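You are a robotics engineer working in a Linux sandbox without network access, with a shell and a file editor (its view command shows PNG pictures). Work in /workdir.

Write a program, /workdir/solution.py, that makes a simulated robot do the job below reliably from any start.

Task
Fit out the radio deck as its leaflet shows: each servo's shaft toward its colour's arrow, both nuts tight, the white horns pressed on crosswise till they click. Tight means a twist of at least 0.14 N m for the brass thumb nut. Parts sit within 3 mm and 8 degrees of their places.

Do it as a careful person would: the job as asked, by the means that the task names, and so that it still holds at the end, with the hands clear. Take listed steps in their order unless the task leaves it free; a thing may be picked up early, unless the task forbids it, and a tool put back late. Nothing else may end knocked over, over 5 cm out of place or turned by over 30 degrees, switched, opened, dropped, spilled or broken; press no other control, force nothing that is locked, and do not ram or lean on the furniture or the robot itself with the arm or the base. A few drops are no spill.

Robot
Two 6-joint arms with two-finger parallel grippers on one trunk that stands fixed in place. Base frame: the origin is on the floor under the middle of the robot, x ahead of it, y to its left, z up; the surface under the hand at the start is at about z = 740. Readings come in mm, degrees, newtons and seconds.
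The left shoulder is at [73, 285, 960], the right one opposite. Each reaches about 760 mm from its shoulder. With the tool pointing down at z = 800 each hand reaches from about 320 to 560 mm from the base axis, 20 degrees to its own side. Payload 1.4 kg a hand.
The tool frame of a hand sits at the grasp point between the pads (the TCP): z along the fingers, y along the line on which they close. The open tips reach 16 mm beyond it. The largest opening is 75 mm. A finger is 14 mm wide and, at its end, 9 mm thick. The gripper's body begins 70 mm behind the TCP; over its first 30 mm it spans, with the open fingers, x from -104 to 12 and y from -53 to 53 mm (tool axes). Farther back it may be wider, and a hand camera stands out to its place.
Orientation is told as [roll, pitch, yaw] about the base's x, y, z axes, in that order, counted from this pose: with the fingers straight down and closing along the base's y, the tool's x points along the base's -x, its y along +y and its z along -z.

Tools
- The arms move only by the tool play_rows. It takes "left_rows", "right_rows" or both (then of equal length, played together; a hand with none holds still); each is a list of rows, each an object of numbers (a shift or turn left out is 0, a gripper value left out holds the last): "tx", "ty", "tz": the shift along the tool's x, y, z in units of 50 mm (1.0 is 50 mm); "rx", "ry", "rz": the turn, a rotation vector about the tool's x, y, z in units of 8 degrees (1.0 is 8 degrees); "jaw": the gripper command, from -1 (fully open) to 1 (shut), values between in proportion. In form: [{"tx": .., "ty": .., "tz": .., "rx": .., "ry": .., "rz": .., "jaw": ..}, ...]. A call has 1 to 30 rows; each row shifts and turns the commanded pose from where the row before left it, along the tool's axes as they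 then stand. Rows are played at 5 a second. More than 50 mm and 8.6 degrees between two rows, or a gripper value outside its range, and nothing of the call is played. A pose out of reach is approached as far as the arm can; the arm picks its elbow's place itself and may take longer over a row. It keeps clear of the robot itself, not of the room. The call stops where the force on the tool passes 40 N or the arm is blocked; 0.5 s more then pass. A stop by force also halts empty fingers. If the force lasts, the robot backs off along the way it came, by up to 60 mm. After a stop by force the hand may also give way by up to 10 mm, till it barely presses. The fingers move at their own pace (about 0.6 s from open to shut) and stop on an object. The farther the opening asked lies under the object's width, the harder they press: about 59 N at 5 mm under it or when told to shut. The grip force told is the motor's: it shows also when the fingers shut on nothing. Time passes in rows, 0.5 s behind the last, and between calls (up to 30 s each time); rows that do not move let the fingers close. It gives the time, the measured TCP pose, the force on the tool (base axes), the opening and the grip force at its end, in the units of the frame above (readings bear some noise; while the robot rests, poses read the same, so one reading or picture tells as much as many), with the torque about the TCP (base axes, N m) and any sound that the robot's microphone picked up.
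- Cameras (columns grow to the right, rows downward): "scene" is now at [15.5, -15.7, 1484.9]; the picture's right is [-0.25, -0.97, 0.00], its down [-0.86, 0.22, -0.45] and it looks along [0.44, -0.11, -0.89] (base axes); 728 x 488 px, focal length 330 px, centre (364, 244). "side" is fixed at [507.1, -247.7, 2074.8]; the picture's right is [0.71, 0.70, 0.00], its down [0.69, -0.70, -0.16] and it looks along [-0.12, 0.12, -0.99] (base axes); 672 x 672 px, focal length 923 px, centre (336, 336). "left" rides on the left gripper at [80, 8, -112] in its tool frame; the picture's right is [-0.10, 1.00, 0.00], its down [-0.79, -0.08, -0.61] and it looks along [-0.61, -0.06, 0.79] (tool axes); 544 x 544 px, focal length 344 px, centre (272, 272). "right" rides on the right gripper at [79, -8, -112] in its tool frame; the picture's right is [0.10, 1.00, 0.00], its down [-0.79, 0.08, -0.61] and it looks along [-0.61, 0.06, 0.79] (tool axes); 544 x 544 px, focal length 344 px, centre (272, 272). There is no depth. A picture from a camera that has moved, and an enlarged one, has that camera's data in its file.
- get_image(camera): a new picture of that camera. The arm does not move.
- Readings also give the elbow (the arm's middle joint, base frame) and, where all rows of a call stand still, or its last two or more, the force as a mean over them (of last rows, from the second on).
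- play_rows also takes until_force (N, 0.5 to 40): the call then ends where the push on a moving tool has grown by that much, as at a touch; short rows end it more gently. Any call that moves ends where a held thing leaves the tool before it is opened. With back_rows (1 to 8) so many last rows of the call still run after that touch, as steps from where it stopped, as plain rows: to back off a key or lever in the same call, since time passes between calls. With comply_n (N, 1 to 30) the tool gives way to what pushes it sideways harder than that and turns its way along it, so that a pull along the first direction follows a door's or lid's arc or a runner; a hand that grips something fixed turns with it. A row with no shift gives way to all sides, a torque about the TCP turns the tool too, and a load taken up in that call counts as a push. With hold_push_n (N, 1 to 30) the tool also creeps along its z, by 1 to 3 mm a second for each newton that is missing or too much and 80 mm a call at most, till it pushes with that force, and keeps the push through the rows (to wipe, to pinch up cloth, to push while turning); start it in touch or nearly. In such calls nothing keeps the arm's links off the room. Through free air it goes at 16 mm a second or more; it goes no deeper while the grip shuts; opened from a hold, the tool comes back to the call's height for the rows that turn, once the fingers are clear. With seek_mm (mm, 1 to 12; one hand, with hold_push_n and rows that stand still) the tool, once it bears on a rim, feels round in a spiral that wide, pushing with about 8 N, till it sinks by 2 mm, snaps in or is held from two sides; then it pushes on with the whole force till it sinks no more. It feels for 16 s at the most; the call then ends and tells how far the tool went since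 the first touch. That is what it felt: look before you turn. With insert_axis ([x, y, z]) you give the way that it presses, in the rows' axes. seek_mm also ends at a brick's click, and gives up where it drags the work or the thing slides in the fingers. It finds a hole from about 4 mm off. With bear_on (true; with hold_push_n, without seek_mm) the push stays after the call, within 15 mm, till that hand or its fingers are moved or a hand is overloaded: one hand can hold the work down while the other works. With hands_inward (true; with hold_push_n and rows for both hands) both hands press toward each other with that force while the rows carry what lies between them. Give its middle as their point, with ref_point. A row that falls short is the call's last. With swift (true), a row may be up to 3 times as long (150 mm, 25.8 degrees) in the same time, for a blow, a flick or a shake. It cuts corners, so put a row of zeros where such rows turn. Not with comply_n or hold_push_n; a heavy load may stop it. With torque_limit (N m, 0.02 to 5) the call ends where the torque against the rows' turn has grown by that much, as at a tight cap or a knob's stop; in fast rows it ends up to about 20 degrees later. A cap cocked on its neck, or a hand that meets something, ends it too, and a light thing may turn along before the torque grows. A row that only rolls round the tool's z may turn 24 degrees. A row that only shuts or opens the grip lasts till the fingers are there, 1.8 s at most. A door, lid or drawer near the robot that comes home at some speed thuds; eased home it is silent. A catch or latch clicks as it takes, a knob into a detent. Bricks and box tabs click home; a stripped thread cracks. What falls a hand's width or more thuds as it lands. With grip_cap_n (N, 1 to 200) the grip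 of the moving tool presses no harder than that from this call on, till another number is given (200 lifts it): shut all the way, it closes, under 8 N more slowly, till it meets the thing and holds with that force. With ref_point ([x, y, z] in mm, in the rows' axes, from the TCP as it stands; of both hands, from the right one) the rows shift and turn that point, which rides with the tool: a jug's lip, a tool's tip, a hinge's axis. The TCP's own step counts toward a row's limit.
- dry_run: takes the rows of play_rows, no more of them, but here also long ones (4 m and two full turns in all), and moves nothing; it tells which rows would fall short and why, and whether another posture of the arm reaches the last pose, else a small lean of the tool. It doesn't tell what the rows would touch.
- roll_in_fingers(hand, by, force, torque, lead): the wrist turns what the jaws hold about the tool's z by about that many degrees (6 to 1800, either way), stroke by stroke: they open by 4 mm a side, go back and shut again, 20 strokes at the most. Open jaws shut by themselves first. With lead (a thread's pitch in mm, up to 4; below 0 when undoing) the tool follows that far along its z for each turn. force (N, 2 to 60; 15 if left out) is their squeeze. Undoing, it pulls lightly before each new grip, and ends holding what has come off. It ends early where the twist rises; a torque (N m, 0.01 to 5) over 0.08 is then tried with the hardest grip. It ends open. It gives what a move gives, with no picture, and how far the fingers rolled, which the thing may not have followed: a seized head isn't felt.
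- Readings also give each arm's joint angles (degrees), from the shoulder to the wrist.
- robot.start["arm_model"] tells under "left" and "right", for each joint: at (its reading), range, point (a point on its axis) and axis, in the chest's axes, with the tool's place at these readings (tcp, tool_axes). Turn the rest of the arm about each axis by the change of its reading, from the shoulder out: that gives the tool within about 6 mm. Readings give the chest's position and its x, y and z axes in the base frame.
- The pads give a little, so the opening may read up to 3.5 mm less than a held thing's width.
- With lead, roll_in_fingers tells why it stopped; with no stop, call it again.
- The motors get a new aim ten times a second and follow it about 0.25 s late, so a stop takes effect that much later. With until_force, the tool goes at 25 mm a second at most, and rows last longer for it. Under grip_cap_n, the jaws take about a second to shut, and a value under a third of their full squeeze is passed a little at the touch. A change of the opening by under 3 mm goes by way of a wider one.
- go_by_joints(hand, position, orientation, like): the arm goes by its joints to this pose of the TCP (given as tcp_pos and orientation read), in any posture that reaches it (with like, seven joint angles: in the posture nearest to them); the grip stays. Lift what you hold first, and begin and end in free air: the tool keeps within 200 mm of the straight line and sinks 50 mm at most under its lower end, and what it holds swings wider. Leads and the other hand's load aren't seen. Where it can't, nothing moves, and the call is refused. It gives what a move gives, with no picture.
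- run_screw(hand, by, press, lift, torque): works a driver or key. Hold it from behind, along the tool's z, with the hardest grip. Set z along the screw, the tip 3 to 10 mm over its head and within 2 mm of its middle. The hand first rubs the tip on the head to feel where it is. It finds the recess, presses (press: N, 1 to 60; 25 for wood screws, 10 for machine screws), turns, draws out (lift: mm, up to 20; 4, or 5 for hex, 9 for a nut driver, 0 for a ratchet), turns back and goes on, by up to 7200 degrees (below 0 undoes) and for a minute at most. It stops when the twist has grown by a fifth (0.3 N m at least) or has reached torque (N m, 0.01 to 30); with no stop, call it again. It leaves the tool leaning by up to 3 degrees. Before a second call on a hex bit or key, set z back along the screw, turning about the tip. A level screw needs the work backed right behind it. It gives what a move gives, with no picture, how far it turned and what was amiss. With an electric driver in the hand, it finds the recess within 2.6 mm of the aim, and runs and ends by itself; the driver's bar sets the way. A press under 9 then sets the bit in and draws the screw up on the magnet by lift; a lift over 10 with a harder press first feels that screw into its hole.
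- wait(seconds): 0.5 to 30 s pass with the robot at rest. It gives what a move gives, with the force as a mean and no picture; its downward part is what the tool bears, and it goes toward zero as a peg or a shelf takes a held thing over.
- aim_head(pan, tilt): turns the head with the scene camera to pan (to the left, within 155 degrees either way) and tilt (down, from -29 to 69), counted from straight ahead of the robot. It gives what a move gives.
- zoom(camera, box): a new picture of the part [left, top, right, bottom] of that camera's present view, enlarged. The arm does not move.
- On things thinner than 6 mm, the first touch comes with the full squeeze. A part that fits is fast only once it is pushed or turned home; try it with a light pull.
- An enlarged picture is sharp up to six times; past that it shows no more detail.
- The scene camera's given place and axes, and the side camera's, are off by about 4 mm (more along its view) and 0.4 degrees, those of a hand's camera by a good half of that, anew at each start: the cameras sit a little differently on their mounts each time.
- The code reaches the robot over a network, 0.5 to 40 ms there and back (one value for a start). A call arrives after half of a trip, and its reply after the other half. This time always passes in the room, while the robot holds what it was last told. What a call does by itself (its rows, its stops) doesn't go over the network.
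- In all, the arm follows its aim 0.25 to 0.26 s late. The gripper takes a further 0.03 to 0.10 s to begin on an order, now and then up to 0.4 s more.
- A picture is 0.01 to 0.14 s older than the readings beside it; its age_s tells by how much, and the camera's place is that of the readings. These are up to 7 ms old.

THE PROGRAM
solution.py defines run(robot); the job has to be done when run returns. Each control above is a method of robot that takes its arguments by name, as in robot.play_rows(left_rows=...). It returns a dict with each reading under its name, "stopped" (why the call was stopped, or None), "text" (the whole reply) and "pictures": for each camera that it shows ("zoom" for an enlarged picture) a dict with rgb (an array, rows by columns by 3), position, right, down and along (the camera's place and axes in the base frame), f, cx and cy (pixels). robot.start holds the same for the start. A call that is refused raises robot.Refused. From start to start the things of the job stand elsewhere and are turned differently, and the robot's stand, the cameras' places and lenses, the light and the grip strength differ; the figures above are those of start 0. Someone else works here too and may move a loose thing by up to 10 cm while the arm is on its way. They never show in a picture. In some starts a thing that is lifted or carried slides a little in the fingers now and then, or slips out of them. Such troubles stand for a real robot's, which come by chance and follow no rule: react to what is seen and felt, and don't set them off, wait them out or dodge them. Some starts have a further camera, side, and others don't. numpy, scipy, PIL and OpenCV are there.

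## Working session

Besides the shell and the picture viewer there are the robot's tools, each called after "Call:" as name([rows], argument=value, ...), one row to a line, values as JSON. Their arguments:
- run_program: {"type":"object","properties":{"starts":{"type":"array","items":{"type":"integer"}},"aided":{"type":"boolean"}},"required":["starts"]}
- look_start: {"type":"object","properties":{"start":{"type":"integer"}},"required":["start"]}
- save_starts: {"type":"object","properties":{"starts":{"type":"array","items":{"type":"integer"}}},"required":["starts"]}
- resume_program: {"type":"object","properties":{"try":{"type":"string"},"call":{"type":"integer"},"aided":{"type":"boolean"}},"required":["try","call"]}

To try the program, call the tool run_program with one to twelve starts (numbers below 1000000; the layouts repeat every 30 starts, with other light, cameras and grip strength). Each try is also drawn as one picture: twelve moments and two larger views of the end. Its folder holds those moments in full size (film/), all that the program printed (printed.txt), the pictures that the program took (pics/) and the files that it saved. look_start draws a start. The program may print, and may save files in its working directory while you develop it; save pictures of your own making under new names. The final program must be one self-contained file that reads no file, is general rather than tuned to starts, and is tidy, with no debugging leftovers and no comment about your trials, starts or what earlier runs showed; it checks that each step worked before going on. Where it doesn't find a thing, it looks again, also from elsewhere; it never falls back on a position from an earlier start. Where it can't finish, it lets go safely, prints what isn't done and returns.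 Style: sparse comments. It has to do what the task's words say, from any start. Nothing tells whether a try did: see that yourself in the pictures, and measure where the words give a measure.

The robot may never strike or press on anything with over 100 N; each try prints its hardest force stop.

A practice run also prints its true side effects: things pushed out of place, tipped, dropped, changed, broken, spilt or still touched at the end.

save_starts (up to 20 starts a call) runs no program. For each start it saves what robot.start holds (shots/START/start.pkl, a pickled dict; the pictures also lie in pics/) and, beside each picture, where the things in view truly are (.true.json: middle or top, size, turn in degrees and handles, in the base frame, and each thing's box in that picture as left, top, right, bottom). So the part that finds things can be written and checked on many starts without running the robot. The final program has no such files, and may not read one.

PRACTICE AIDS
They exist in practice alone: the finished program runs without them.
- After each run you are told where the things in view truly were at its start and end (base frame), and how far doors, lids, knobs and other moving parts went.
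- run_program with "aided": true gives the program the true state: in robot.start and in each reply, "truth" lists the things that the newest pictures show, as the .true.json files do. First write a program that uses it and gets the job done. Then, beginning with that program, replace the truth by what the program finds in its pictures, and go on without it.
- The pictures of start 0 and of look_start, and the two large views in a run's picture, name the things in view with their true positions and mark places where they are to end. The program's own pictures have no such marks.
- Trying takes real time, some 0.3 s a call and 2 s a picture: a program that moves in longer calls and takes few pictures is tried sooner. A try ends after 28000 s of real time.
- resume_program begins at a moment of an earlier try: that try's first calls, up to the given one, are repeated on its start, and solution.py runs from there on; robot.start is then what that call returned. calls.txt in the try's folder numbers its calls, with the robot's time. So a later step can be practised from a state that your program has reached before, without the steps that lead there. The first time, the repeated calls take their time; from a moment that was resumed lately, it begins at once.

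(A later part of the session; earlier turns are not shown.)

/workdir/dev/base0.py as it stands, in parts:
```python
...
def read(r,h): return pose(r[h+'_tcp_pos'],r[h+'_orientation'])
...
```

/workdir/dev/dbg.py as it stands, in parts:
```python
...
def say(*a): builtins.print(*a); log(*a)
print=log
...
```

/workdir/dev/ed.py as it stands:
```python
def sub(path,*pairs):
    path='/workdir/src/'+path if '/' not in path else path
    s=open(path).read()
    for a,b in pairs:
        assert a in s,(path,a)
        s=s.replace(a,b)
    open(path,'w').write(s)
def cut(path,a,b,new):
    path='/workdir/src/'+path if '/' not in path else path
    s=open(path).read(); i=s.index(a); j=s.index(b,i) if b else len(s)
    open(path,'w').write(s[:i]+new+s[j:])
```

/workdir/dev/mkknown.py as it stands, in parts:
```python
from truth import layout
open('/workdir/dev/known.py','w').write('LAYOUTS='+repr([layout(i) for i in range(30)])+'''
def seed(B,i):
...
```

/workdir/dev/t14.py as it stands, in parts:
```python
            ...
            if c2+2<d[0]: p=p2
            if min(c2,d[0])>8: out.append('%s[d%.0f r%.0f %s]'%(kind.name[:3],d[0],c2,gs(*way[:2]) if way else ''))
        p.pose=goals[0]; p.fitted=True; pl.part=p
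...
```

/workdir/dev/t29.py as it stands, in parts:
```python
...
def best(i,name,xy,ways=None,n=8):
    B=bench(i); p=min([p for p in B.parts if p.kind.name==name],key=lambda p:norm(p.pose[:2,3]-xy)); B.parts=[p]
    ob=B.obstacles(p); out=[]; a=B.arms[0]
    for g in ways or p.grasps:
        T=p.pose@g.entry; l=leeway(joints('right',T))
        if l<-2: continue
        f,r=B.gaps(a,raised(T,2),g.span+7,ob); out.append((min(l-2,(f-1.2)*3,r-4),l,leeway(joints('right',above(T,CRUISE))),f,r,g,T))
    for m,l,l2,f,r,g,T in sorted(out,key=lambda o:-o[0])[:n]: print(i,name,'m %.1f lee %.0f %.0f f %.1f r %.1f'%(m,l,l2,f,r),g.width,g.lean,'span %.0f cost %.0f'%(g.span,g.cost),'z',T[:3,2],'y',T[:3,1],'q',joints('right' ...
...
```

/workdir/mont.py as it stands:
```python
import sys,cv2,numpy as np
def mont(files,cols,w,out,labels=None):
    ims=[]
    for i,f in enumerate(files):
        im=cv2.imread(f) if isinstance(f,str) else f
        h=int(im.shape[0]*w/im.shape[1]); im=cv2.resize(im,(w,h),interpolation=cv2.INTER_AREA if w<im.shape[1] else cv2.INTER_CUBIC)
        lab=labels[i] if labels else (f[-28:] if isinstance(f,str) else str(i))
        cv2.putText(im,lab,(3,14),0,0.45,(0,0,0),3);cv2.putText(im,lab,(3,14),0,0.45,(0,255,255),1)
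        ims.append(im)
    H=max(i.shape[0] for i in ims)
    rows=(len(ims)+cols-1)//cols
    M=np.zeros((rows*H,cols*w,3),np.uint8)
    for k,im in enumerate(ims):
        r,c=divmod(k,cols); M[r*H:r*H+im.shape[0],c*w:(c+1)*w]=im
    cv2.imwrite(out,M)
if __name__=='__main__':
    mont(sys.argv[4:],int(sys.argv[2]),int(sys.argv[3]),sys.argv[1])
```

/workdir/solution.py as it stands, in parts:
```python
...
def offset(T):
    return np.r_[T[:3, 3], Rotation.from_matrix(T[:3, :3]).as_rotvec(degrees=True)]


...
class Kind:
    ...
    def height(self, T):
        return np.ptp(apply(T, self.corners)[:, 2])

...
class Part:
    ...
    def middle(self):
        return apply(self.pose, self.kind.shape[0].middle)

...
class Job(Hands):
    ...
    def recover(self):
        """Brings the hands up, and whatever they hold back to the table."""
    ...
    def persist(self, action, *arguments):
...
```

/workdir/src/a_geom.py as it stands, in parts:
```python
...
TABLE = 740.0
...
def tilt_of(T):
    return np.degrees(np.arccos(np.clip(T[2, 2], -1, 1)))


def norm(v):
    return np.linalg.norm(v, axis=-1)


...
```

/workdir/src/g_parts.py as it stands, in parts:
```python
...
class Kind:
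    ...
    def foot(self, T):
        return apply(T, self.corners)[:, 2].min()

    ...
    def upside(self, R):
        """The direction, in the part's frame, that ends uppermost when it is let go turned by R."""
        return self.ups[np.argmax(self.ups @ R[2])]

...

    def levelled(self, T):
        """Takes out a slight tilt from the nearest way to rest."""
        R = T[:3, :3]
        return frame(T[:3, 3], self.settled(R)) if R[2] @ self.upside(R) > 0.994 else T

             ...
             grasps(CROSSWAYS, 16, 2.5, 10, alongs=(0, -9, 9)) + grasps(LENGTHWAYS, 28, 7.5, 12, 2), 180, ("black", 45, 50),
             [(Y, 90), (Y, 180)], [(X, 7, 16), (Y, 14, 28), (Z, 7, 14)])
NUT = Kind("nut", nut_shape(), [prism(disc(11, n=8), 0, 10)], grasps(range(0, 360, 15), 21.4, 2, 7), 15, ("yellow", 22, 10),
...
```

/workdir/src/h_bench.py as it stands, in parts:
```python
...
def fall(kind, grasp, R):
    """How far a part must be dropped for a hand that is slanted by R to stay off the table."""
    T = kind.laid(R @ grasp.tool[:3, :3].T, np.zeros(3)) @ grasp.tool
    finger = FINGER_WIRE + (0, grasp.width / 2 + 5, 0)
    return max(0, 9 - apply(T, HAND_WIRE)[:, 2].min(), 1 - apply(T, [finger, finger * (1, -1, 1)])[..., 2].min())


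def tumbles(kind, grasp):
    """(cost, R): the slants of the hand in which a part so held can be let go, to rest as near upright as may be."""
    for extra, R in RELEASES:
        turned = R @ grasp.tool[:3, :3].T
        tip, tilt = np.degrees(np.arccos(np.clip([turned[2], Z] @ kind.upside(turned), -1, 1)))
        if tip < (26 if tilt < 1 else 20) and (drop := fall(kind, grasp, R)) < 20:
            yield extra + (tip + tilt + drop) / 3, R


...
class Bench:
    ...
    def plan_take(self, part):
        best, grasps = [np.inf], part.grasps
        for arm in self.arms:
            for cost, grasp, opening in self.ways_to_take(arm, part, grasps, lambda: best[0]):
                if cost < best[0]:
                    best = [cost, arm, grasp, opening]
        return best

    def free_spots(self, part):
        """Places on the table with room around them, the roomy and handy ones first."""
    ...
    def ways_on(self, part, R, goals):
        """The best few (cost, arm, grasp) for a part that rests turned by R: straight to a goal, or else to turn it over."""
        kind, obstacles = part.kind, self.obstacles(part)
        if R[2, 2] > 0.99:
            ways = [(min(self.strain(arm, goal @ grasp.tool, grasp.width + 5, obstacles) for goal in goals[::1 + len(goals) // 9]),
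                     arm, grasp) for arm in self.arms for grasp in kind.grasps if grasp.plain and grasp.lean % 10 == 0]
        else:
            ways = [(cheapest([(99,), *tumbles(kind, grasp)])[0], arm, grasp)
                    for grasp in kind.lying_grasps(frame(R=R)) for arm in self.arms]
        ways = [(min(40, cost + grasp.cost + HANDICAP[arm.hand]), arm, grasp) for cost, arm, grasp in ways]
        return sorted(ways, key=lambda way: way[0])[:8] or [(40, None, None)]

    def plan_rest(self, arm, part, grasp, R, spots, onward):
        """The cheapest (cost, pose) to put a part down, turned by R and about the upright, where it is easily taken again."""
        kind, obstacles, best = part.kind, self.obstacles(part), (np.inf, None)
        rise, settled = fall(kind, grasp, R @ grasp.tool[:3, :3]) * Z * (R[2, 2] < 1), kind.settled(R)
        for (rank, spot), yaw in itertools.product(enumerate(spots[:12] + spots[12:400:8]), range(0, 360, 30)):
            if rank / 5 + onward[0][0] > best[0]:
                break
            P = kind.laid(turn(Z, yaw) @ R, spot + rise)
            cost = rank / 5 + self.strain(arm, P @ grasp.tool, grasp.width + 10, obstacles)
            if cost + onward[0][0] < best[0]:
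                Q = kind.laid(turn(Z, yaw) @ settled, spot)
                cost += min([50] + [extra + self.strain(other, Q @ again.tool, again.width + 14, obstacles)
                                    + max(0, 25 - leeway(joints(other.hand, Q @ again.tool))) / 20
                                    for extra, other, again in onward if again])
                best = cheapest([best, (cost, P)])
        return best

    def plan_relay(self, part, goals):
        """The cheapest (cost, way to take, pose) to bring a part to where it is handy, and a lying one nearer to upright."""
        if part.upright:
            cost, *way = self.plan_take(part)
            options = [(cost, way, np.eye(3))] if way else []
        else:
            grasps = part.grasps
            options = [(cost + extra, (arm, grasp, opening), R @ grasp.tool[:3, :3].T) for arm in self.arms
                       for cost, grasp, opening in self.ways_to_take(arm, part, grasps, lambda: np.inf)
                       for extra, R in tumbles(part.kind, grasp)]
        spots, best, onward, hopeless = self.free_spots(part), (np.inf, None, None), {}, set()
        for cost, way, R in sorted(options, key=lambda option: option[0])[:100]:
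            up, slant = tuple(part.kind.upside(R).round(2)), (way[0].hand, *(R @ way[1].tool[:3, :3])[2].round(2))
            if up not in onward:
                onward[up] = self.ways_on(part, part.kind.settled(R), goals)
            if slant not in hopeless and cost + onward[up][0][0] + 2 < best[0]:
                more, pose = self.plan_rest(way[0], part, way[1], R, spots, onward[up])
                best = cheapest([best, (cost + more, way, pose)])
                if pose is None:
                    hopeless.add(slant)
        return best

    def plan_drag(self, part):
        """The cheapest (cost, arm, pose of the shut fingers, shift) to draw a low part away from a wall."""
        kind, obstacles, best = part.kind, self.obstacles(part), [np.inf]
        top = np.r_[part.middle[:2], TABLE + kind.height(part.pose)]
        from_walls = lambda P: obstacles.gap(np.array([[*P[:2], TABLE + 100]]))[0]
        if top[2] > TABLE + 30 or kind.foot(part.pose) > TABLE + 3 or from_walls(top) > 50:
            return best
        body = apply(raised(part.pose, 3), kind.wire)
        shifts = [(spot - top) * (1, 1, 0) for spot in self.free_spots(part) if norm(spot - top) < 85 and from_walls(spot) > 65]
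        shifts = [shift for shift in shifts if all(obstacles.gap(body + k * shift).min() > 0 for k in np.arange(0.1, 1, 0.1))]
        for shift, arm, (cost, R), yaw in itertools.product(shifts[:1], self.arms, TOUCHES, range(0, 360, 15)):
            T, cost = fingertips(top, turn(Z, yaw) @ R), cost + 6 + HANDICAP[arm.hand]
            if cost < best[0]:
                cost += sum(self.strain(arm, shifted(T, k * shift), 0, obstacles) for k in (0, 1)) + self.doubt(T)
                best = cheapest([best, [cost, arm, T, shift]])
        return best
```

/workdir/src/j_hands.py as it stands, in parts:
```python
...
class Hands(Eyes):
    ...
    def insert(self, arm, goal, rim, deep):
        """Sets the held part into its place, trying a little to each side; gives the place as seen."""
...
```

```bash
cd /workdir; python - <<'EOF'
import sys; sys.path.insert(0,'/workdir/dev')
from ed import sub
sub('g_parts.py',('''    def levelled(self''','''    def teeter(self, R):
        """How it stands when let go turned by R: 0 if flat on a side, 1 if balanced on an edge of that side."""
        up, corners = self.upside(R), self.corners - self.bulk[0].middle
        heights, aside = corners @ up, up * (up @ R[2]) - R[2]
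        support = (corners[heights < heights.min() + 0.7] @ aside).max() / (norm(aside) + 1e-6)
        return np.arctan2(norm(aside), up @ R[2]) / np.arctan2(max(support, 1), -heights.min())

    def levelled(self'''),
('[(Y, 90), (Y, 180)], [(X, 7, 16)','[(Y, 90)], [(X, 7, 16)'))
sub('h_bench.py',('''        tip, tilt = np.degrees(np.arccos(np.clip([turned[2], Z] @ kind.upside(turned), -1, 1)))
        if tip < (26 if tilt < 1 else 20) and (drop := fall(kind, grasp, R)) < 20:
            yield extra + (tip + tilt + drop) / 3, R''','''        if (teeter := kind.teeter(turned)) < 0.55 and (drop := fall(kind, grasp, R)) < 20:
            yield extra + 35 * teeter ** 2 + drop / 3 + 30 * (1 - kind.upside(turned)[2]), R'''),
('min(40, cost + grasp.cost','min(99, cost + grasp.cost'),('[(40, None, None)]','[(99, None, None)]'),('min([50] +','min([110] +'),
('''        if top[2] > TABLE + 30 or kind.foot(part.pose) > TABLE + 3 or from_walls(top) > 50:''','''        if top[2] > TABLE + 30 or kind.foot(part.pose) > TABLE + 3:'''),
('''        shifts = [(spot - top) * (1, 1, 0) for spot in self.free_spots(part) if norm(spot - top) < 85 and from_walls(spot) > 65]''',
'''        shifts = [(spot - top) * (1, 1, 0) for spot in self.free_spots(part)
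                  if norm(spot - top) < 75 and from_walls(spot) > from_walls(top) + 35]'''))
EOF
cd dev; (python t32.py 0 7 6 5 > /tmp/a.txt 2>&1 & python t32.py 1 0 3 > /tmp/b.txt 2>&1; wait); cat /tmp/a.txt /tmp/b.txt | cut -c1-200
```

```text
horn [90.  0.  0.] [248.  23.] [18 36/-25 tilt20 foot2 rel45 2s] direct 0
horn [90.  0.  0.] [383.  68.] [17 36/45 tilt10 foot3 rel35 2s] direct 0
horn [90.  0.  0.] [ 488. -247.] [22 36/30 tilt25 foot3 rel35 1s] direct 0
horn [180.   0.   0.] [ 458. -127.] [111 11/0g tilt180 foot0 rel0 50s] [65 11/45g tilt100 foot5 rel35 18s] [16 36/-30g tilt15 foot0 rel45 1s] direct 0
horn [180.   0.   0.] [458.  53.] [65 11/45g tilt100 foot5 rel35 10s] [16 36/-30g tilt15 foot0 rel45 1s] direct 0
horn [180.   0.   0.] [338.  53.] [75 11/30g tilt110 foot15 rel40 9s] [16 36/-30g tilt15 foot0 rel45 1s] direct 0
nut [90.  0.  0.] [ 451. -359.] [17 21/25 tilt30 foot2 rel35 3s] direct 0
nut [90.  0.  0.] [ 526. -374.] [45 21/-20 tilt90 foot0 rel20 1s] [12 21/-30 tilt15 foot1 rel45 3s] direct 0
nut [90.  0.  0.] [ 481. -329.] [24 21/0 tilt35 foot18 rel55 5s] direct 0
nut [180.   0.   0.] [436.  91.] [62 21/45g tilt95 foot12 rel40 5s] [12 21/-25 tilt20 foot0 rel45 3s] direct 0
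nut [180.   0.   0.] [ 331. -374.] [71 21/50 tilt95 foot1 rel35 2s] [12 21/-25 tilt20 foot0 rel45 3s] direct 0
nut [180.   0.   0.] [ 481. -284.] [62 21/45 tilt95 foot11 rel40 3s] [12 21/-25 tilt20 foot0 rel45 3s] direct 0
strap [ 0. 90.  0.] [379.  49.] [12 28/-20 tilt20 foot0 rel50 1s] direct 0
strap [ 0. 90.  0.] [274.  49.] [13 28/-10 tilt30 foot0 rel50 1s] direct 0
strap [ 0. 90.  0.] [ 484. -326.] [20 14/10 tilt42 foot0 rel48 1s] direct 0
green servo [ 0. 90.  0.] [ 453. -207.] [41 54/0 tilt90 foot0 rel0 1s] [13 54/-30 tilt5 foot0 rel55 2s] direct 0
green servo [ 0. 90.  0.] [363.  63.] [19 L54/-25 tilt5 foot13 rel60 2s] direct 0
green servo [ 0. 90.  0.] [258.  33.] [19 L54/45 tilt5 foot0 rel40 2s] direct 0
green servo [ -0. -90.  -0.] [ 318. -387.] direct inf
green servo [ -0. -90.  -0.] [ 468. -342.] [41 54/5 tilt95 foot0 rel0 1s] [12 54/-30 tilt5 foot0 rel55 1s] direct 0
green servo [ -0. -90.  -0.] [ 288. -357.] [30 54/-15 tilt15 foot12 rel60 1s] direct 0
green servo [74.  0.  0.] [ 468. -312.] [10 20/25 tilt9 foot0 rel40 1s] direct 0
green servo [74.  0.  0.] [ 468. -282.] [7 20/-15 tilt9 foot0 rel50 1s] direct 0
green servo [74.  0.  0.] [453.  63.] [10 20/25 tilt9 foot0 rel40 1s] direct 0
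green servo [-74.   0.   0.] [333.  33.] [10 20/25 tilt9 foot0 rel40 1s] direct 0
green servo [-74.   0.   0.] [ 483. -312.] [12 20/15 tilt19 foot0 rel40 1s] direct 0
green servo [-74.   0.   0.] [438.  63.] [10 20/25 tilt9 foot0 rel40 1s] direct 0
battery [90.  0.  0.] [ 467. -208.] [41 48/0 tilt90 foot0 rel0 2s] [13 48/-30 tilt10 foot0 rel50 2s] direct 1
battery [90.  0.  0.] [392.  32.] [13 48/45 tilt10 foot0 rel35 2s] direct 1
battery [90.  0.  0.] [ 497. -283.] [14 48/-25 tilt15 foot0 rel50 2s] direct 1
battery [ 0. 90.  0.] [ 452. -118.] [17 24/-5 tilt30 foot5 rel55 2s] direct 1
battery [ 0. 90.  0.] [ 332. -373.] [40 24/0 tilt90 foot0 rel0 2s] [11 24/-30 tilt10 foot0 rel50 1s] direct 1
battery [ 0. 90.  0.] [ 317. -388.] [40 24/0 tilt90 foot0 rel0 2s] [11 24/-30 tilt10 foot0 rel50 1s] direct 1
battery [180.   0.   0.] [ 272. -358.] [106 24/-10 tilt175 foot0 rel5 2s] [54 48/-30 tilt100 foot0 rel50 3s] [13 48/-30 tilt10 foot0 rel50 2s] direct 1
battery [180.   0.   0.] [ 497. -328.] [54 48/-30 tilt100 foot0 rel50 4s] [13 48/-30 tilt10 foot0 rel50 2s] direct 1
battery [180.   0.   0.] [ 392. -358.] [53 24/-30 tilt95 foot2 rel55 4s] [11 24/-30 tilt10 foot0 rel50 1s] direct 1
```

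```bash
cd /workdir; python - <<'EOF'
import sys; sys.path.insert(0,'/workdir/dev')
from ed import sub
sub('h_bench.py',('onward, hopeless = self.free_spots','onward, weighed = self.free_spots'),
('''            if slant not in hopeless and cost + onward[up][0][0] + 2 < best[0]:
''','''            if (up, slant) not in weighed and cost + onward[up][0][0] + 2 < best[0]:
                weighed.add((up, slant))
'''),
('''                if pose is None:
                    hopeless.add(slant)
''',''))
sub('/workdir/dev/t14.py',('''            if min(c2,d[0])>8: out''','''            if min(c2,d[0])>12: dr=B.plan_drag(p2); out.append('take %.0f drag %.0f %s'%(B.plan_take(p2)[0],dr[0],dr[1:] and (dr[1].hand,round(180-tilt_of(dr[2])),dr[3].round())))
            if min(c2,d[0])>8: out'''))
EOF
cd dev; (python t14.py $(seq 0 14) > /tmp/a.txt 2>&1 & python t14.py $(seq 15 29) > /tmp/b.txt 2>&1; wait); cat /tmp/a.txt /tmp/b.txt | cut -c1-300
```

```text
0 3s 
1 4s 
2 5s 
3 8s bat[d15 r10 48/-20*]
4 5s red[d9 r8 40/40], rec[d19 r10 24/0*]
5 15s red[dinf r9 20/50], nut[d9 r9 21/45], hor[d10 r9 12/30], hor[d10 r11 L12/0*]
6 12s gre[dinf r9 20/45], take 15 drag 11 ('right', 33, array([-24.,  64.,  -0.])), rec[d15 r15 48/45]
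7 7s rec[d15 r10 24/0*]
8 19s nut[d15 r9 21/-30*], take inf drag inf [], hor[dinf rinf ]
9 2s 
10 3s 
11 10s take 13 drag 9 ('right', 15, array([-47.,  50.,  -0.])), rec[dinf r14 24/40*], take 16 drag 11 ('right', 30, array([ 0., 73., -0.])), hor[dinf r16 12/45*]
12 13s 
13 11s nut[d13 r10 21/-30*], hor[d11 r16 L12/0*]
14 3s 
15 30s nut[d8 r8 21/-10*], take 15 drag 12 ('right', 30, array([-29.,  65.,  -0.])), nut[d17 r22 21/50]
16 6s bat[dinf r9 48/10*]
17 21s take 12 drag inf [], yel[dinf r12 40/50*], red[dinf r8 20/0*], hor[dinf r10 12/-15*], take inf drag 16 ('right', 33, array([-14.,  70.,  -0.])), hor[dinf rinf ]
18 2s 
19 36s take 18 drag 14 ('right', 44, array([32., 63., -0.])), nut[d18 r25 21/50]
20 12s 
21 15s rec[d25 r9 24/50], nut[d13 r10 21/-20*]
22 11s 
23 3s stroke right 13
24 12s nut[d12 r8 21/-20*]
25 2s rec[d18 r10 24/40*]
26 4s 
27 4s rec[d14 r9 24/-30*], bat[dinf r11 24/30*]
28 8s 
29 6s 
```

```bash
cd /workdir; cat dev/mk.sh; cat > dev/e14.py <<'EOF'

def work(self):
    self.persist(self.locate_deck); self.persist(self.learn, self.arms[0]); self.persist(self.locate_holder); self.persist(self.survey)
    print('== room', offset(self.room), offset(self.deck), self.arms[0].errors)
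    hard=[p for p in self.parts if not p.upright] or [min([p for p in self.parts if p.kind.height(p.pose)<30],key=lambda p:p.middle[1])]
    p=hard[0]; kind=p.kind
    mates=[q for q in self.parts if q.kind is kind and q is not p]
    loose=self.loose
    _pd,_pr=self.plan_direct,self.plan_relay
    self.plan_direct=lambda part,goals: [np.inf] if part in mates and hide[0] else _pd(part,goals)
    self.plan_relay=lambda part,goals: (999,None,None) if part in mates and hide[0] and sys._getframe(1).f_code.co_name!='make_room' else _pr(part,goals)
    hide=[True]
    self.persist(self.fetch,kind)
    say('FETCHED',kind.name)
    self.recover()
Job.work=work
EOF
cat dev/go.py; dev/mk.sh dev/dbg.py dev/e14.py dev/go.py; python -c "import ast;ast.parse(open('solution.py').read())"
```

```text
#!/bin/bash
cd /workdir; cat src/[a-y]_*.py "$@" > solution.py; python -m py_compile solution.py && rm -rf __pycache__
_run=run
def run(robot):
    t=time.time()
    try: _run(Spy(robot))
    except Exception: say(traceback.format_exc()[-700:])
    L=open('log.txt').read().split('\n')
    builtins.print('t',int(time.time()-t),'|'.join(l for l in L if 'TROUBLE' in l or 'Stopped' in l or 'done' in l or 'fitted out' in l)[-330:].replace('TROUBLE the ',''))
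```

Call:
run_program(starts=[8,11,15,17,19,29])

```text
start 8: the program ran to its end; ended at 183 s after 111 calls; force stops 0; side effects: none; picture: runs/029_start8/film.png
truly, at the start (base frame, mm): plywood deck middle [312.0, -142.0, 781.0], turned -92.0 degrees; red servo middle [463.0, -174.0, 763.0], turned -19.0 degrees; yellow servo middle [469.0, -50.0, 763.0], turned -98.0 degrees; green servo middle [361.0, 30.0, 763.0], turned -51.0 degrees; blue radio battery middle [319.0, -339.0, 752.0], turned 73.0 degrees; grey receiver middle [506.0, -368.0, 752.0], turned 89.0 degrees; black clamp strap middle [495.0, -239.0, 747.0], turned -100.0 degrees; white servo horn middle [400.0, -294.0, 745.0], turned -71.0 degrees; white servo horn middle [423.0, -247.0, 746.0], turned 132.0 degrees; white servo horn middle [443.0, 40.0, 745.0], turned -12.0 degrees; brass thumb nut middle [448.0, -314.0, 745.0], turned -11.0 degrees; brass thumb nut middle [418.0, -415.0, 745.0], turned 8.0 degrees; red nose cone middle [350.0, 240.0, 871.0], turned -90.0 degrees; broken black propeller middle [350.0, 250.0, 843.0], turned -90.0 degrees; orange propeller middle [515.0, 230.0, 771.0], turned -90.0 degrees; propeller holder middle [515.0, 230.0, 759.0], turned -90.0 degrees
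truly, at the end (base frame, mm): plywood deck middle [312.0, -142.0, 781.0], turned -92.0 degrees; red servo middle [463.0, -174.0, 763.0], turned -19.0 degrees; yellow servo middle [469.0, -50.0, 763.0], turned -98.0 degrees; green servo middle [361.0, 30.0, 763.0], turned -51.0 degrees; blue radio battery middle [319.0, -339.0, 752.0], turned 73.0 degrees; grey receiver middle [506.0, -368.0, 752.0], turned 89.0 degrees; black clamp strap middle [495.0, -239.0, 747.0], turned -100.0 degrees; white servo horn middle [400.0, -294.0, 745.0], turned -71.0 degrees; white servo horn middle [257.0, -248.0, 755.0], turned 174.0 degrees; white servo horn middle [443.0, 40.0, 745.0], turned -12.0 degrees; brass thumb nut middle [448.0, -314.0, 745.0], turned -11.0 degrees; brass thumb nut middle [418.0, -415.0, 745.0], turned 8.0 degrees; red nose cone middle [350.0, 240.0, 871.0], turned -90.0 degrees
FETCHED horn
t 290 88 right arm was stopped on its way|107 Stopped: the right arm was stopped on its way|111 Not done: green servo, yellow servo, red servo, receiver, battery, strap, nut by the receiver, nut by the battery, horn on the green servo, horn on the yellow servo, horn on the red servo

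start 11: the program ran to its end; ended at 233 s after 119 calls; force stops 0; side effects: none; picture: runs/029_start11/film.png
truly, at the start (base frame, mm): plywood deck middle [276.0, -30.0, 781.0], turned -93.0 degrees; red servo middle [403.0, 33.0, 763.0], turned 143.0 degrees; yellow servo middle [377.0, -263.0, 763.0], turned 173.0 degrees; green servo middle [244.0, -364.0, 763.0], turned -145.0 degrees; blue radio battery middle [348.0, -343.0, 752.0], turned -32.0 degrees; grey receiver middle [329.0, -458.0, 752.0], turned -33.0 degrees; black clamp strap middle [235.0, -243.0, 747.0], turned -113.0 degrees; white servo horn middle [322.0, -248.0, 745.0], turned -117.0 degrees; white servo horn middle [483.0, -460.0, 745.0], turned 30.0 degrees; white servo horn middle [475.0, -322.0, 745.0], turned 97.0 degrees; brass thumb nut middle [390.0, -199.0, 745.0], turned 110.0 degrees; brass thumb nut middle [433.0, -388.0, 745.0], turned 163.0 degrees; red nose cone middle [300.0, 190.0, 871.0], turned -90.0 degrees; broken black propeller middle [300.0, 200.0, 843.0], turned -90.0 degrees; horn holder middle [490.0, -150.0, 748.0], turned -90.0 degrees; orange propeller middle [465.0, 180.0, 771.0], turned -90.0 degrees
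truly, at the end (base frame, mm): plywood deck middle [276.0, -30.0, 781.0], turned -93.0 degrees; red servo middle [403.0, 33.0, 763.0], turned 143.0 degrees; yellow servo middle [377.0, -263.0, 763.0], turned 173.0 degrees; green servo middle [244.0, -364.0, 763.0], turned -145.0 degrees; blue radio battery middle [348.0, -343.0, 752.0], turned -32.0 degrees; grey receiver middle [329.0, -458.0, 752.0], turned -33.0 degrees; black clamp strap middle [235.0, -243.0, 747.0], turned -113.0 degrees; white servo horn middle [322.0, -248.0, 745.0], turned -117.0 degrees; white servo horn middle [497.0, -466.0, 745.0], turned 26.0 degrees; white servo horn middle [475.0, -322.0, 745.0], turned 97.0 degrees; brass thumb nut middle [390.0, -199.0, 745.0], turned 110.0 degrees; brass thumb nut middle [433.0, -388.0, 745.0], turned 163.0 degrees; radio deck leaflet middle [634.0, -220.0, 873.0], turned -90.0 degrees; horn holder middle [490.0, -150.0, 748.0], turned -90.0 degrees
ion.py", line 1985, in run
    try: _run(Spy(robot))
         ~~~~^^^^^^^^^^^^
  File "solution.py", line 1902, in run
    stage()
    ~~~~~^^
  File "solution.py", line 1978, in work
    self.persist(self.fetch,kind)
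    ~~~~~~~~~~~~^^^^^^^^^^^^^^^^^
  File "solution.py", line 1871, in persist
    return action(*arguments)
  File "solution.py", line 1707, in fetch
    self.relay(other, first, pose)
    ~~~~~~~~~~^^^^^^^^^^^^^^^^^^^^
  File "solution.py", line 1663, in relay
    print('== relay', part.kind.name, way[0].hand, way[1].width, way[1].lean, way[1].plain, offset(part.pose), offset(pose))
                                      ~~~^^^
TypeError: 'NoneType' object is not subscriptable

t 367

start 15: the program ran to its end; ended at 106 s after 53 calls; force stops 0; side effects: none; picture: runs/029_start15/film.png
truly, at the start (base frame, mm): plywood deck middle [307.0, -152.0, 781.0], turned -98.0 degrees; red servo middle [431.0, -153.0, 763.0], turned -94.0 degrees; yellow servo middle [452.0, -51.0, 763.0], turned -90.0 degrees; green servo middle [437.0, -99.0, 763.0], turned -88.0 degrees; blue radio battery middle [321.0, -313.0, 752.0], turned -33.0 degrees; grey receiver middle [242.0, -366.0, 752.0], turned 94.0 degrees; black clamp strap middle [459.0, -319.0, 747.0], turned -29.0 degrees; white servo horn middle [530.0, 48.0, 745.0], turned 78.0 degrees; white servo horn middle [448.0, 17.0, 745.0], turned 3.0 degrees; white servo horn middle [344.0, 96.0, 745.0], turned 162.0 degrees; brass thumb nut middle [474.0, -407.0, 745.0], turned 92.0 degrees; brass thumb nut middle [525.0, -424.0, 745.0], turned 165.0 degrees; red nose cone middle [350.0, 240.0, 871.0], turned -90.0 degrees; broken black propeller middle [350.0, 250.0, 843.0], turned -90.0 degrees; orange propeller middle [515.0, 230.0, 771.0], turned -90.0 degrees; horn holder middle [540.0, -100.0, 748.0], turned -90.0 degrees
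truly, at the end (base frame, mm): plywood deck middle [307.0, -152.0, 781.0], turned -98.0 degrees; red servo middle [431.0, -153.0, 763.0], turned -94.0 degrees; yellow servo middle [452.0, -51.0, 763.0], turned -90.0 degrees; green servo middle [437.0, -99.0, 763.0], turned -88.0 degrees; blue radio battery middle [321.0, -313.0, 752.0], turned -33.0 degrees; grey receiver middle [242.0, -366.0, 752.0], turned 94.0 degrees; black clamp strap middle [459.0, -319.0, 747.0], turned -29.0 degrees; white servo horn middle [530.0, 48.0, 745.0], turned 78.0 degrees; white servo horn middle [448.0, 17.0, 745.0], turned 3.0 degrees; white servo horn middle [344.0, 96.0, 745.0], turned 162.0 degrees; brass thumb nut middle [474.0, -407.0, 745.0], turned 92.0 degrees; brass thumb nut middle [525.0, -424.0, 745.0], turned 165.0 degrees; horn holder middle [540.0, -100.0, 748.0], turned -90.0 degrees; radio deck leaflet middle [679.0, -177.0, 873.0], turned -91.0 degrees; red nose cone middle [350.0, 240.0, 871.0], turned -90.0 degrees; broken black propeller middle [350.0, 250.0, 843.0], turned -90.0 degrees
ion.py", line 1985, in run
    try: _run(Spy(robot))
         ~~~~^^^^^^^^^^^^
  File "solution.py", line 1902, in run
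    stage()
    ~~~~~^^
  File "solution.py", line 1978, in work
    self.persist(self.fetch,kind)
    ~~~~~~~~~~~~^^^^^^^^^^^^^^^^^
  File "solution.py", line 1871, in persist
    return action(*arguments)
  File "solution.py", line 1707, in fetch
    self.relay(other, first, pose)
    ~~~~~~~~~~^^^^^^^^^^^^^^^^^^^^
  File "solution.py", line 1663, in relay
    print('== relay', part.kind.name, way[0].hand, way[1].width, way[1].lean, way[1].plain, offset(part.pose), offset(pose))
                                      ~~~^^^
TypeError: 'NoneType' object is not subscriptable

t 258

start 17: the program ran to its end; ended at 140 s after 73 calls; force stops 0; side effects: none; picture: runs/029_start17/film.png
truly, at the start (base frame, mm): plywood deck middle [475.0, -320.0, 781.0], turned -90.0 degrees; red servo middle [648.0, -490.0, 763.0], turned 145.0 degrees; yellow servo middle [689.0, -97.0, 763.0], turned -122.0 degrees; green servo middle [370.0, -393.0, 763.0], turned -174.0 degrees; blue radio battery middle [423.0, -488.0, 752.0], turned 95.0 degrees; grey receiver middle [527.0, -487.0, 752.0], turned 127.0 degrees; black clamp strap middle [480.0, -69.0, 747.0], turned 159.0 degrees; white servo horn middle [614.0, -226.0, 745.0], turned -87.0 degrees; white servo horn middle [590.0, -298.0, 745.0], turned -56.0 degrees; white servo horn middle [532.0, -572.0, 745.0], turned -124.0 degrees; brass thumb nut middle [673.0, -414.0, 745.0], turned -103.0 degrees; brass thumb nut middle [600.0, -404.0, 745.0], turned 92.0 degrees; red nose cone middle [500.0, 90.0, 871.0], turned -90.0 degrees; broken black propeller middle [500.0, 100.0, 843.0], turned -90.0 degrees
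truly, at the end (base frame, mm): plywood deck middle [475.0, -320.0, 781.0], turned -90.0 degrees; red servo middle [648.0, -490.0, 763.0], turned 145.0 degrees; yellow servo middle [689.0, -97.0, 763.0], turned -122.0 degrees; green servo middle [370.0, -393.0, 763.0], turned -174.0 degrees; blue radio battery middle [423.0, -488.0, 752.0], turned 95.0 degrees; grey receiver middle [527.0, -487.0, 752.0], turned 127.0 degrees; black clamp strap middle [480.0, -69.0, 747.0], turned 159.0 degrees; white servo horn middle [614.0, -226.0, 745.0], turned -87.0 degrees; white servo horn middle [590.0, -298.0, 745.0], turned -56.0 degrees; white servo horn middle [532.0, -572.0, 745.0], turned -124.0 degrees; brass thumb nut middle [673.0, -414.0, 745.0], turned -103.0 degrees; brass thumb nut middle [600.0, -404.0, 745.0], turned 92.0 degrees; horn holder middle [690.0, -250.0, 748.0], turned -90.0 degrees; radio deck leaflet middle [834.0, -320.0, 873.0], turned -90.0 degrees
ion.py", line 1985, in run
    try: _run(Spy(robot))
         ~~~~^^^^^^^^^^^^
  File "solution.py", line 1902, in run
    stage()
    ~~~~~^^
  File "solution.py", line 1978, in work
    self.persist(self.fetch,kind)
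    ~~~~~~~~~~~~^^^^^^^^^^^^^^^^^
  File "solution.py", line 1871, in persist
    return action(*arguments)
  File "solution.py", line 1707, in fetch
    self.relay(other, first, pose)
    ~~~~~~~~~~^^^^^^^^^^^^^^^^^^^^
  File "solution.py", line 1663, in relay
    print('== relay', part.kind.name, way[0].hand, way[1].width, way[1].lean, way[1].plain, offset(part.pose), offset(pose))
                                      ~~~^^^
TypeError: 'NoneType' object is not subscriptable

t 299

start 19: the program ran to its end; ended at 247 s after 92 calls; force stops 0; side effects: none; picture: runs/029_start19/film.png
truly, at the start (base frame, mm): plywood deck middle [310.0, -126.0, 781.0], turned -80.0 degrees; red servo middle [373.0, -329.0, 763.0], turned -137.0 degrees; yellow servo middle [355.0, 46.0, 763.0], turned 48.0 degrees; green servo middle [452.0, -119.0, 763.0], turned 44.0 degrees; blue radio battery middle [271.0, -354.0, 752.0], turned -120.0 degrees; grey receiver middle [510.0, -362.0, 752.0], turned -130.0 degrees; black clamp strap middle [446.0, -221.0, 747.0], turned -5.0 degrees; white servo horn middle [440.0, 15.0, 745.0], turned 139.0 degrees; white servo horn middle [459.0, -43.0, 745.0], turned 66.0 degrees; white servo horn middle [511.0, -280.0, 745.0], turned 138.0 degrees; brass thumb nut middle [392.0, -405.0, 745.0], turned 99.0 degrees; brass thumb nut middle [254.0, -422.0, 745.0], turned 130.0 degrees; red nose cone middle [350.0, 240.0, 871.0], turned -90.0 degrees; broken black propeller middle [350.0, 250.0, 843.0], turned -90.0 degrees; horn holder middle [540.0, -100.0, 748.0], turned -90.0 degrees; orange propeller middle [515.0, 230.0, 771.0], turned -90.0 degrees
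truly, at the end (base frame, mm): plywood deck middle [310.0, -126.0, 781.0], turned -80.0 degrees; red servo middle [373.0, -329.0, 763.0], turned -137.0 degrees; yellow servo middle [355.0, 46.0, 763.0], turned 48.0 degrees; green servo middle [452.0, -119.0, 763.0], turned 44.0 degrees; blue radio battery middle [271.0, -354.0, 752.0], turned -120.0 degrees; grey receiver middle [510.0, -362.0, 752.0], turned -130.0 degrees; black clamp strap middle [446.0, -221.0, 747.0], turned -5.0 degrees; white servo horn middle [440.0, 15.0, 745.0], turned 139.0 degrees; white servo horn middle [459.0, -43.0, 745.0], turned 66.0 degrees; white servo horn middle [511.0, -280.0, 745.0], turned 138.0 degrees; brass thumb nut middle [392.0, -405.0, 745.0], turned 99.0 degrees; brass thumb nut middle [478.0, -329.0, 745.0], turned -147.0 degrees; red nose cone middle [350.0, 240.0, 871.0], turned -90.0 degrees
FETCHED nut
t 412 56 nut is not where it was|92 Not done: green servo, yellow servo, red servo, receiver, battery, strap, nut by the receiver, nut by the battery, horn on the green servo, horn on the yellow servo, horn on the red servo

start 29: the program ran to its end; ended at 287 s after 173 calls; force stops 0; side effects: none; picture: runs/029_start29/film.png
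truly, at the start (base frame, mm): plywood deck middle [259.0, -176.0, 781.0], turned -93.0 degrees; red servo middle [427.0, -8.0, 763.0], turned 168.0 degrees; yellow servo middle [347.0, 34.0, 763.0], turned -131.0 degrees; green servo middle [425.0, -351.0, 763.0], turned 66.0 degrees; blue radio battery middle [273.0, -371.0, 752.0], turned 5.0 degrees; grey receiver middle [344.0, -354.0, 752.0], turned 39.0 degrees; black clamp strap middle [445.0, -253.0, 747.0], turned -108.0 degrees; white servo horn middle [500.0, 36.0, 745.0], turned -28.0 degrees; white servo horn middle [496.0, -240.0, 745.0], turned -37.0 degrees; white servo horn middle [368.0, -231.0, 745.0], turned -26.0 degrees; brass thumb nut middle [226.0, -326.0, 745.0], turned 173.0 degrees; brass thumb nut middle [381.0, -143.0, 745.0], turned 132.0 degrees; red nose cone middle [300.0, 240.0, 871.0], turned -90.0 degrees; broken black propeller middle [300.0, 250.0, 843.0], turned -90.0 degrees; horn holder middle [490.0, -100.0, 748.0], turned -90.0 degrees; orange propeller middle [465.0, 230.0, 771.0], turned -90.0 degrees
truly, at the end (base frame, mm): plywood deck middle [259.0, -176.0, 781.0], turned -93.0 degrees; red servo middle [428.0, -5.0, 763.0], turned 168.0 degrees; yellow servo middle [347.0, 34.0, 763.0], turned -131.0 degrees; green servo middle [425.0, -351.0, 763.0], turned 66.0 degrees; blue radio battery middle [273.0, -371.0, 752.0], turned 5.0 degrees; grey receiver middle [344.0, -354.0, 752.0], turned 39.0 degrees; black clamp strap middle [445.0, -253.0, 747.0], turned -108.0 degrees; white servo horn middle [500.0, 36.0, 745.0], turned -28.0 degrees; white servo horn middle [397.0, -83.0, 745.0], turned 29.0 degrees; white servo horn middle [368.0, -231.0, 745.0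], turned -26.0 degrees; brass thumb nut middle [226.0, -326.0, 745.0], turned 173.0 degrees; brass thumb nut middle [381.0, -143.0, 745.0], turned 132.0 degrees; red nose cone middle [300.0, 240.0, 871.0], turned -90.0 degrees; broken black propeller middle [300.0, 250.0, 843.0], turned -90.0 degrees
FETCHED horn
t 397 71 right arm was stopped on its way|173 Not done: green servo, yellow servo, red servo, receiver, battery, strap, nut by the receiver, nut by the battery, horn on the green servo, horn on the yellow servo, horn on the red servo
```

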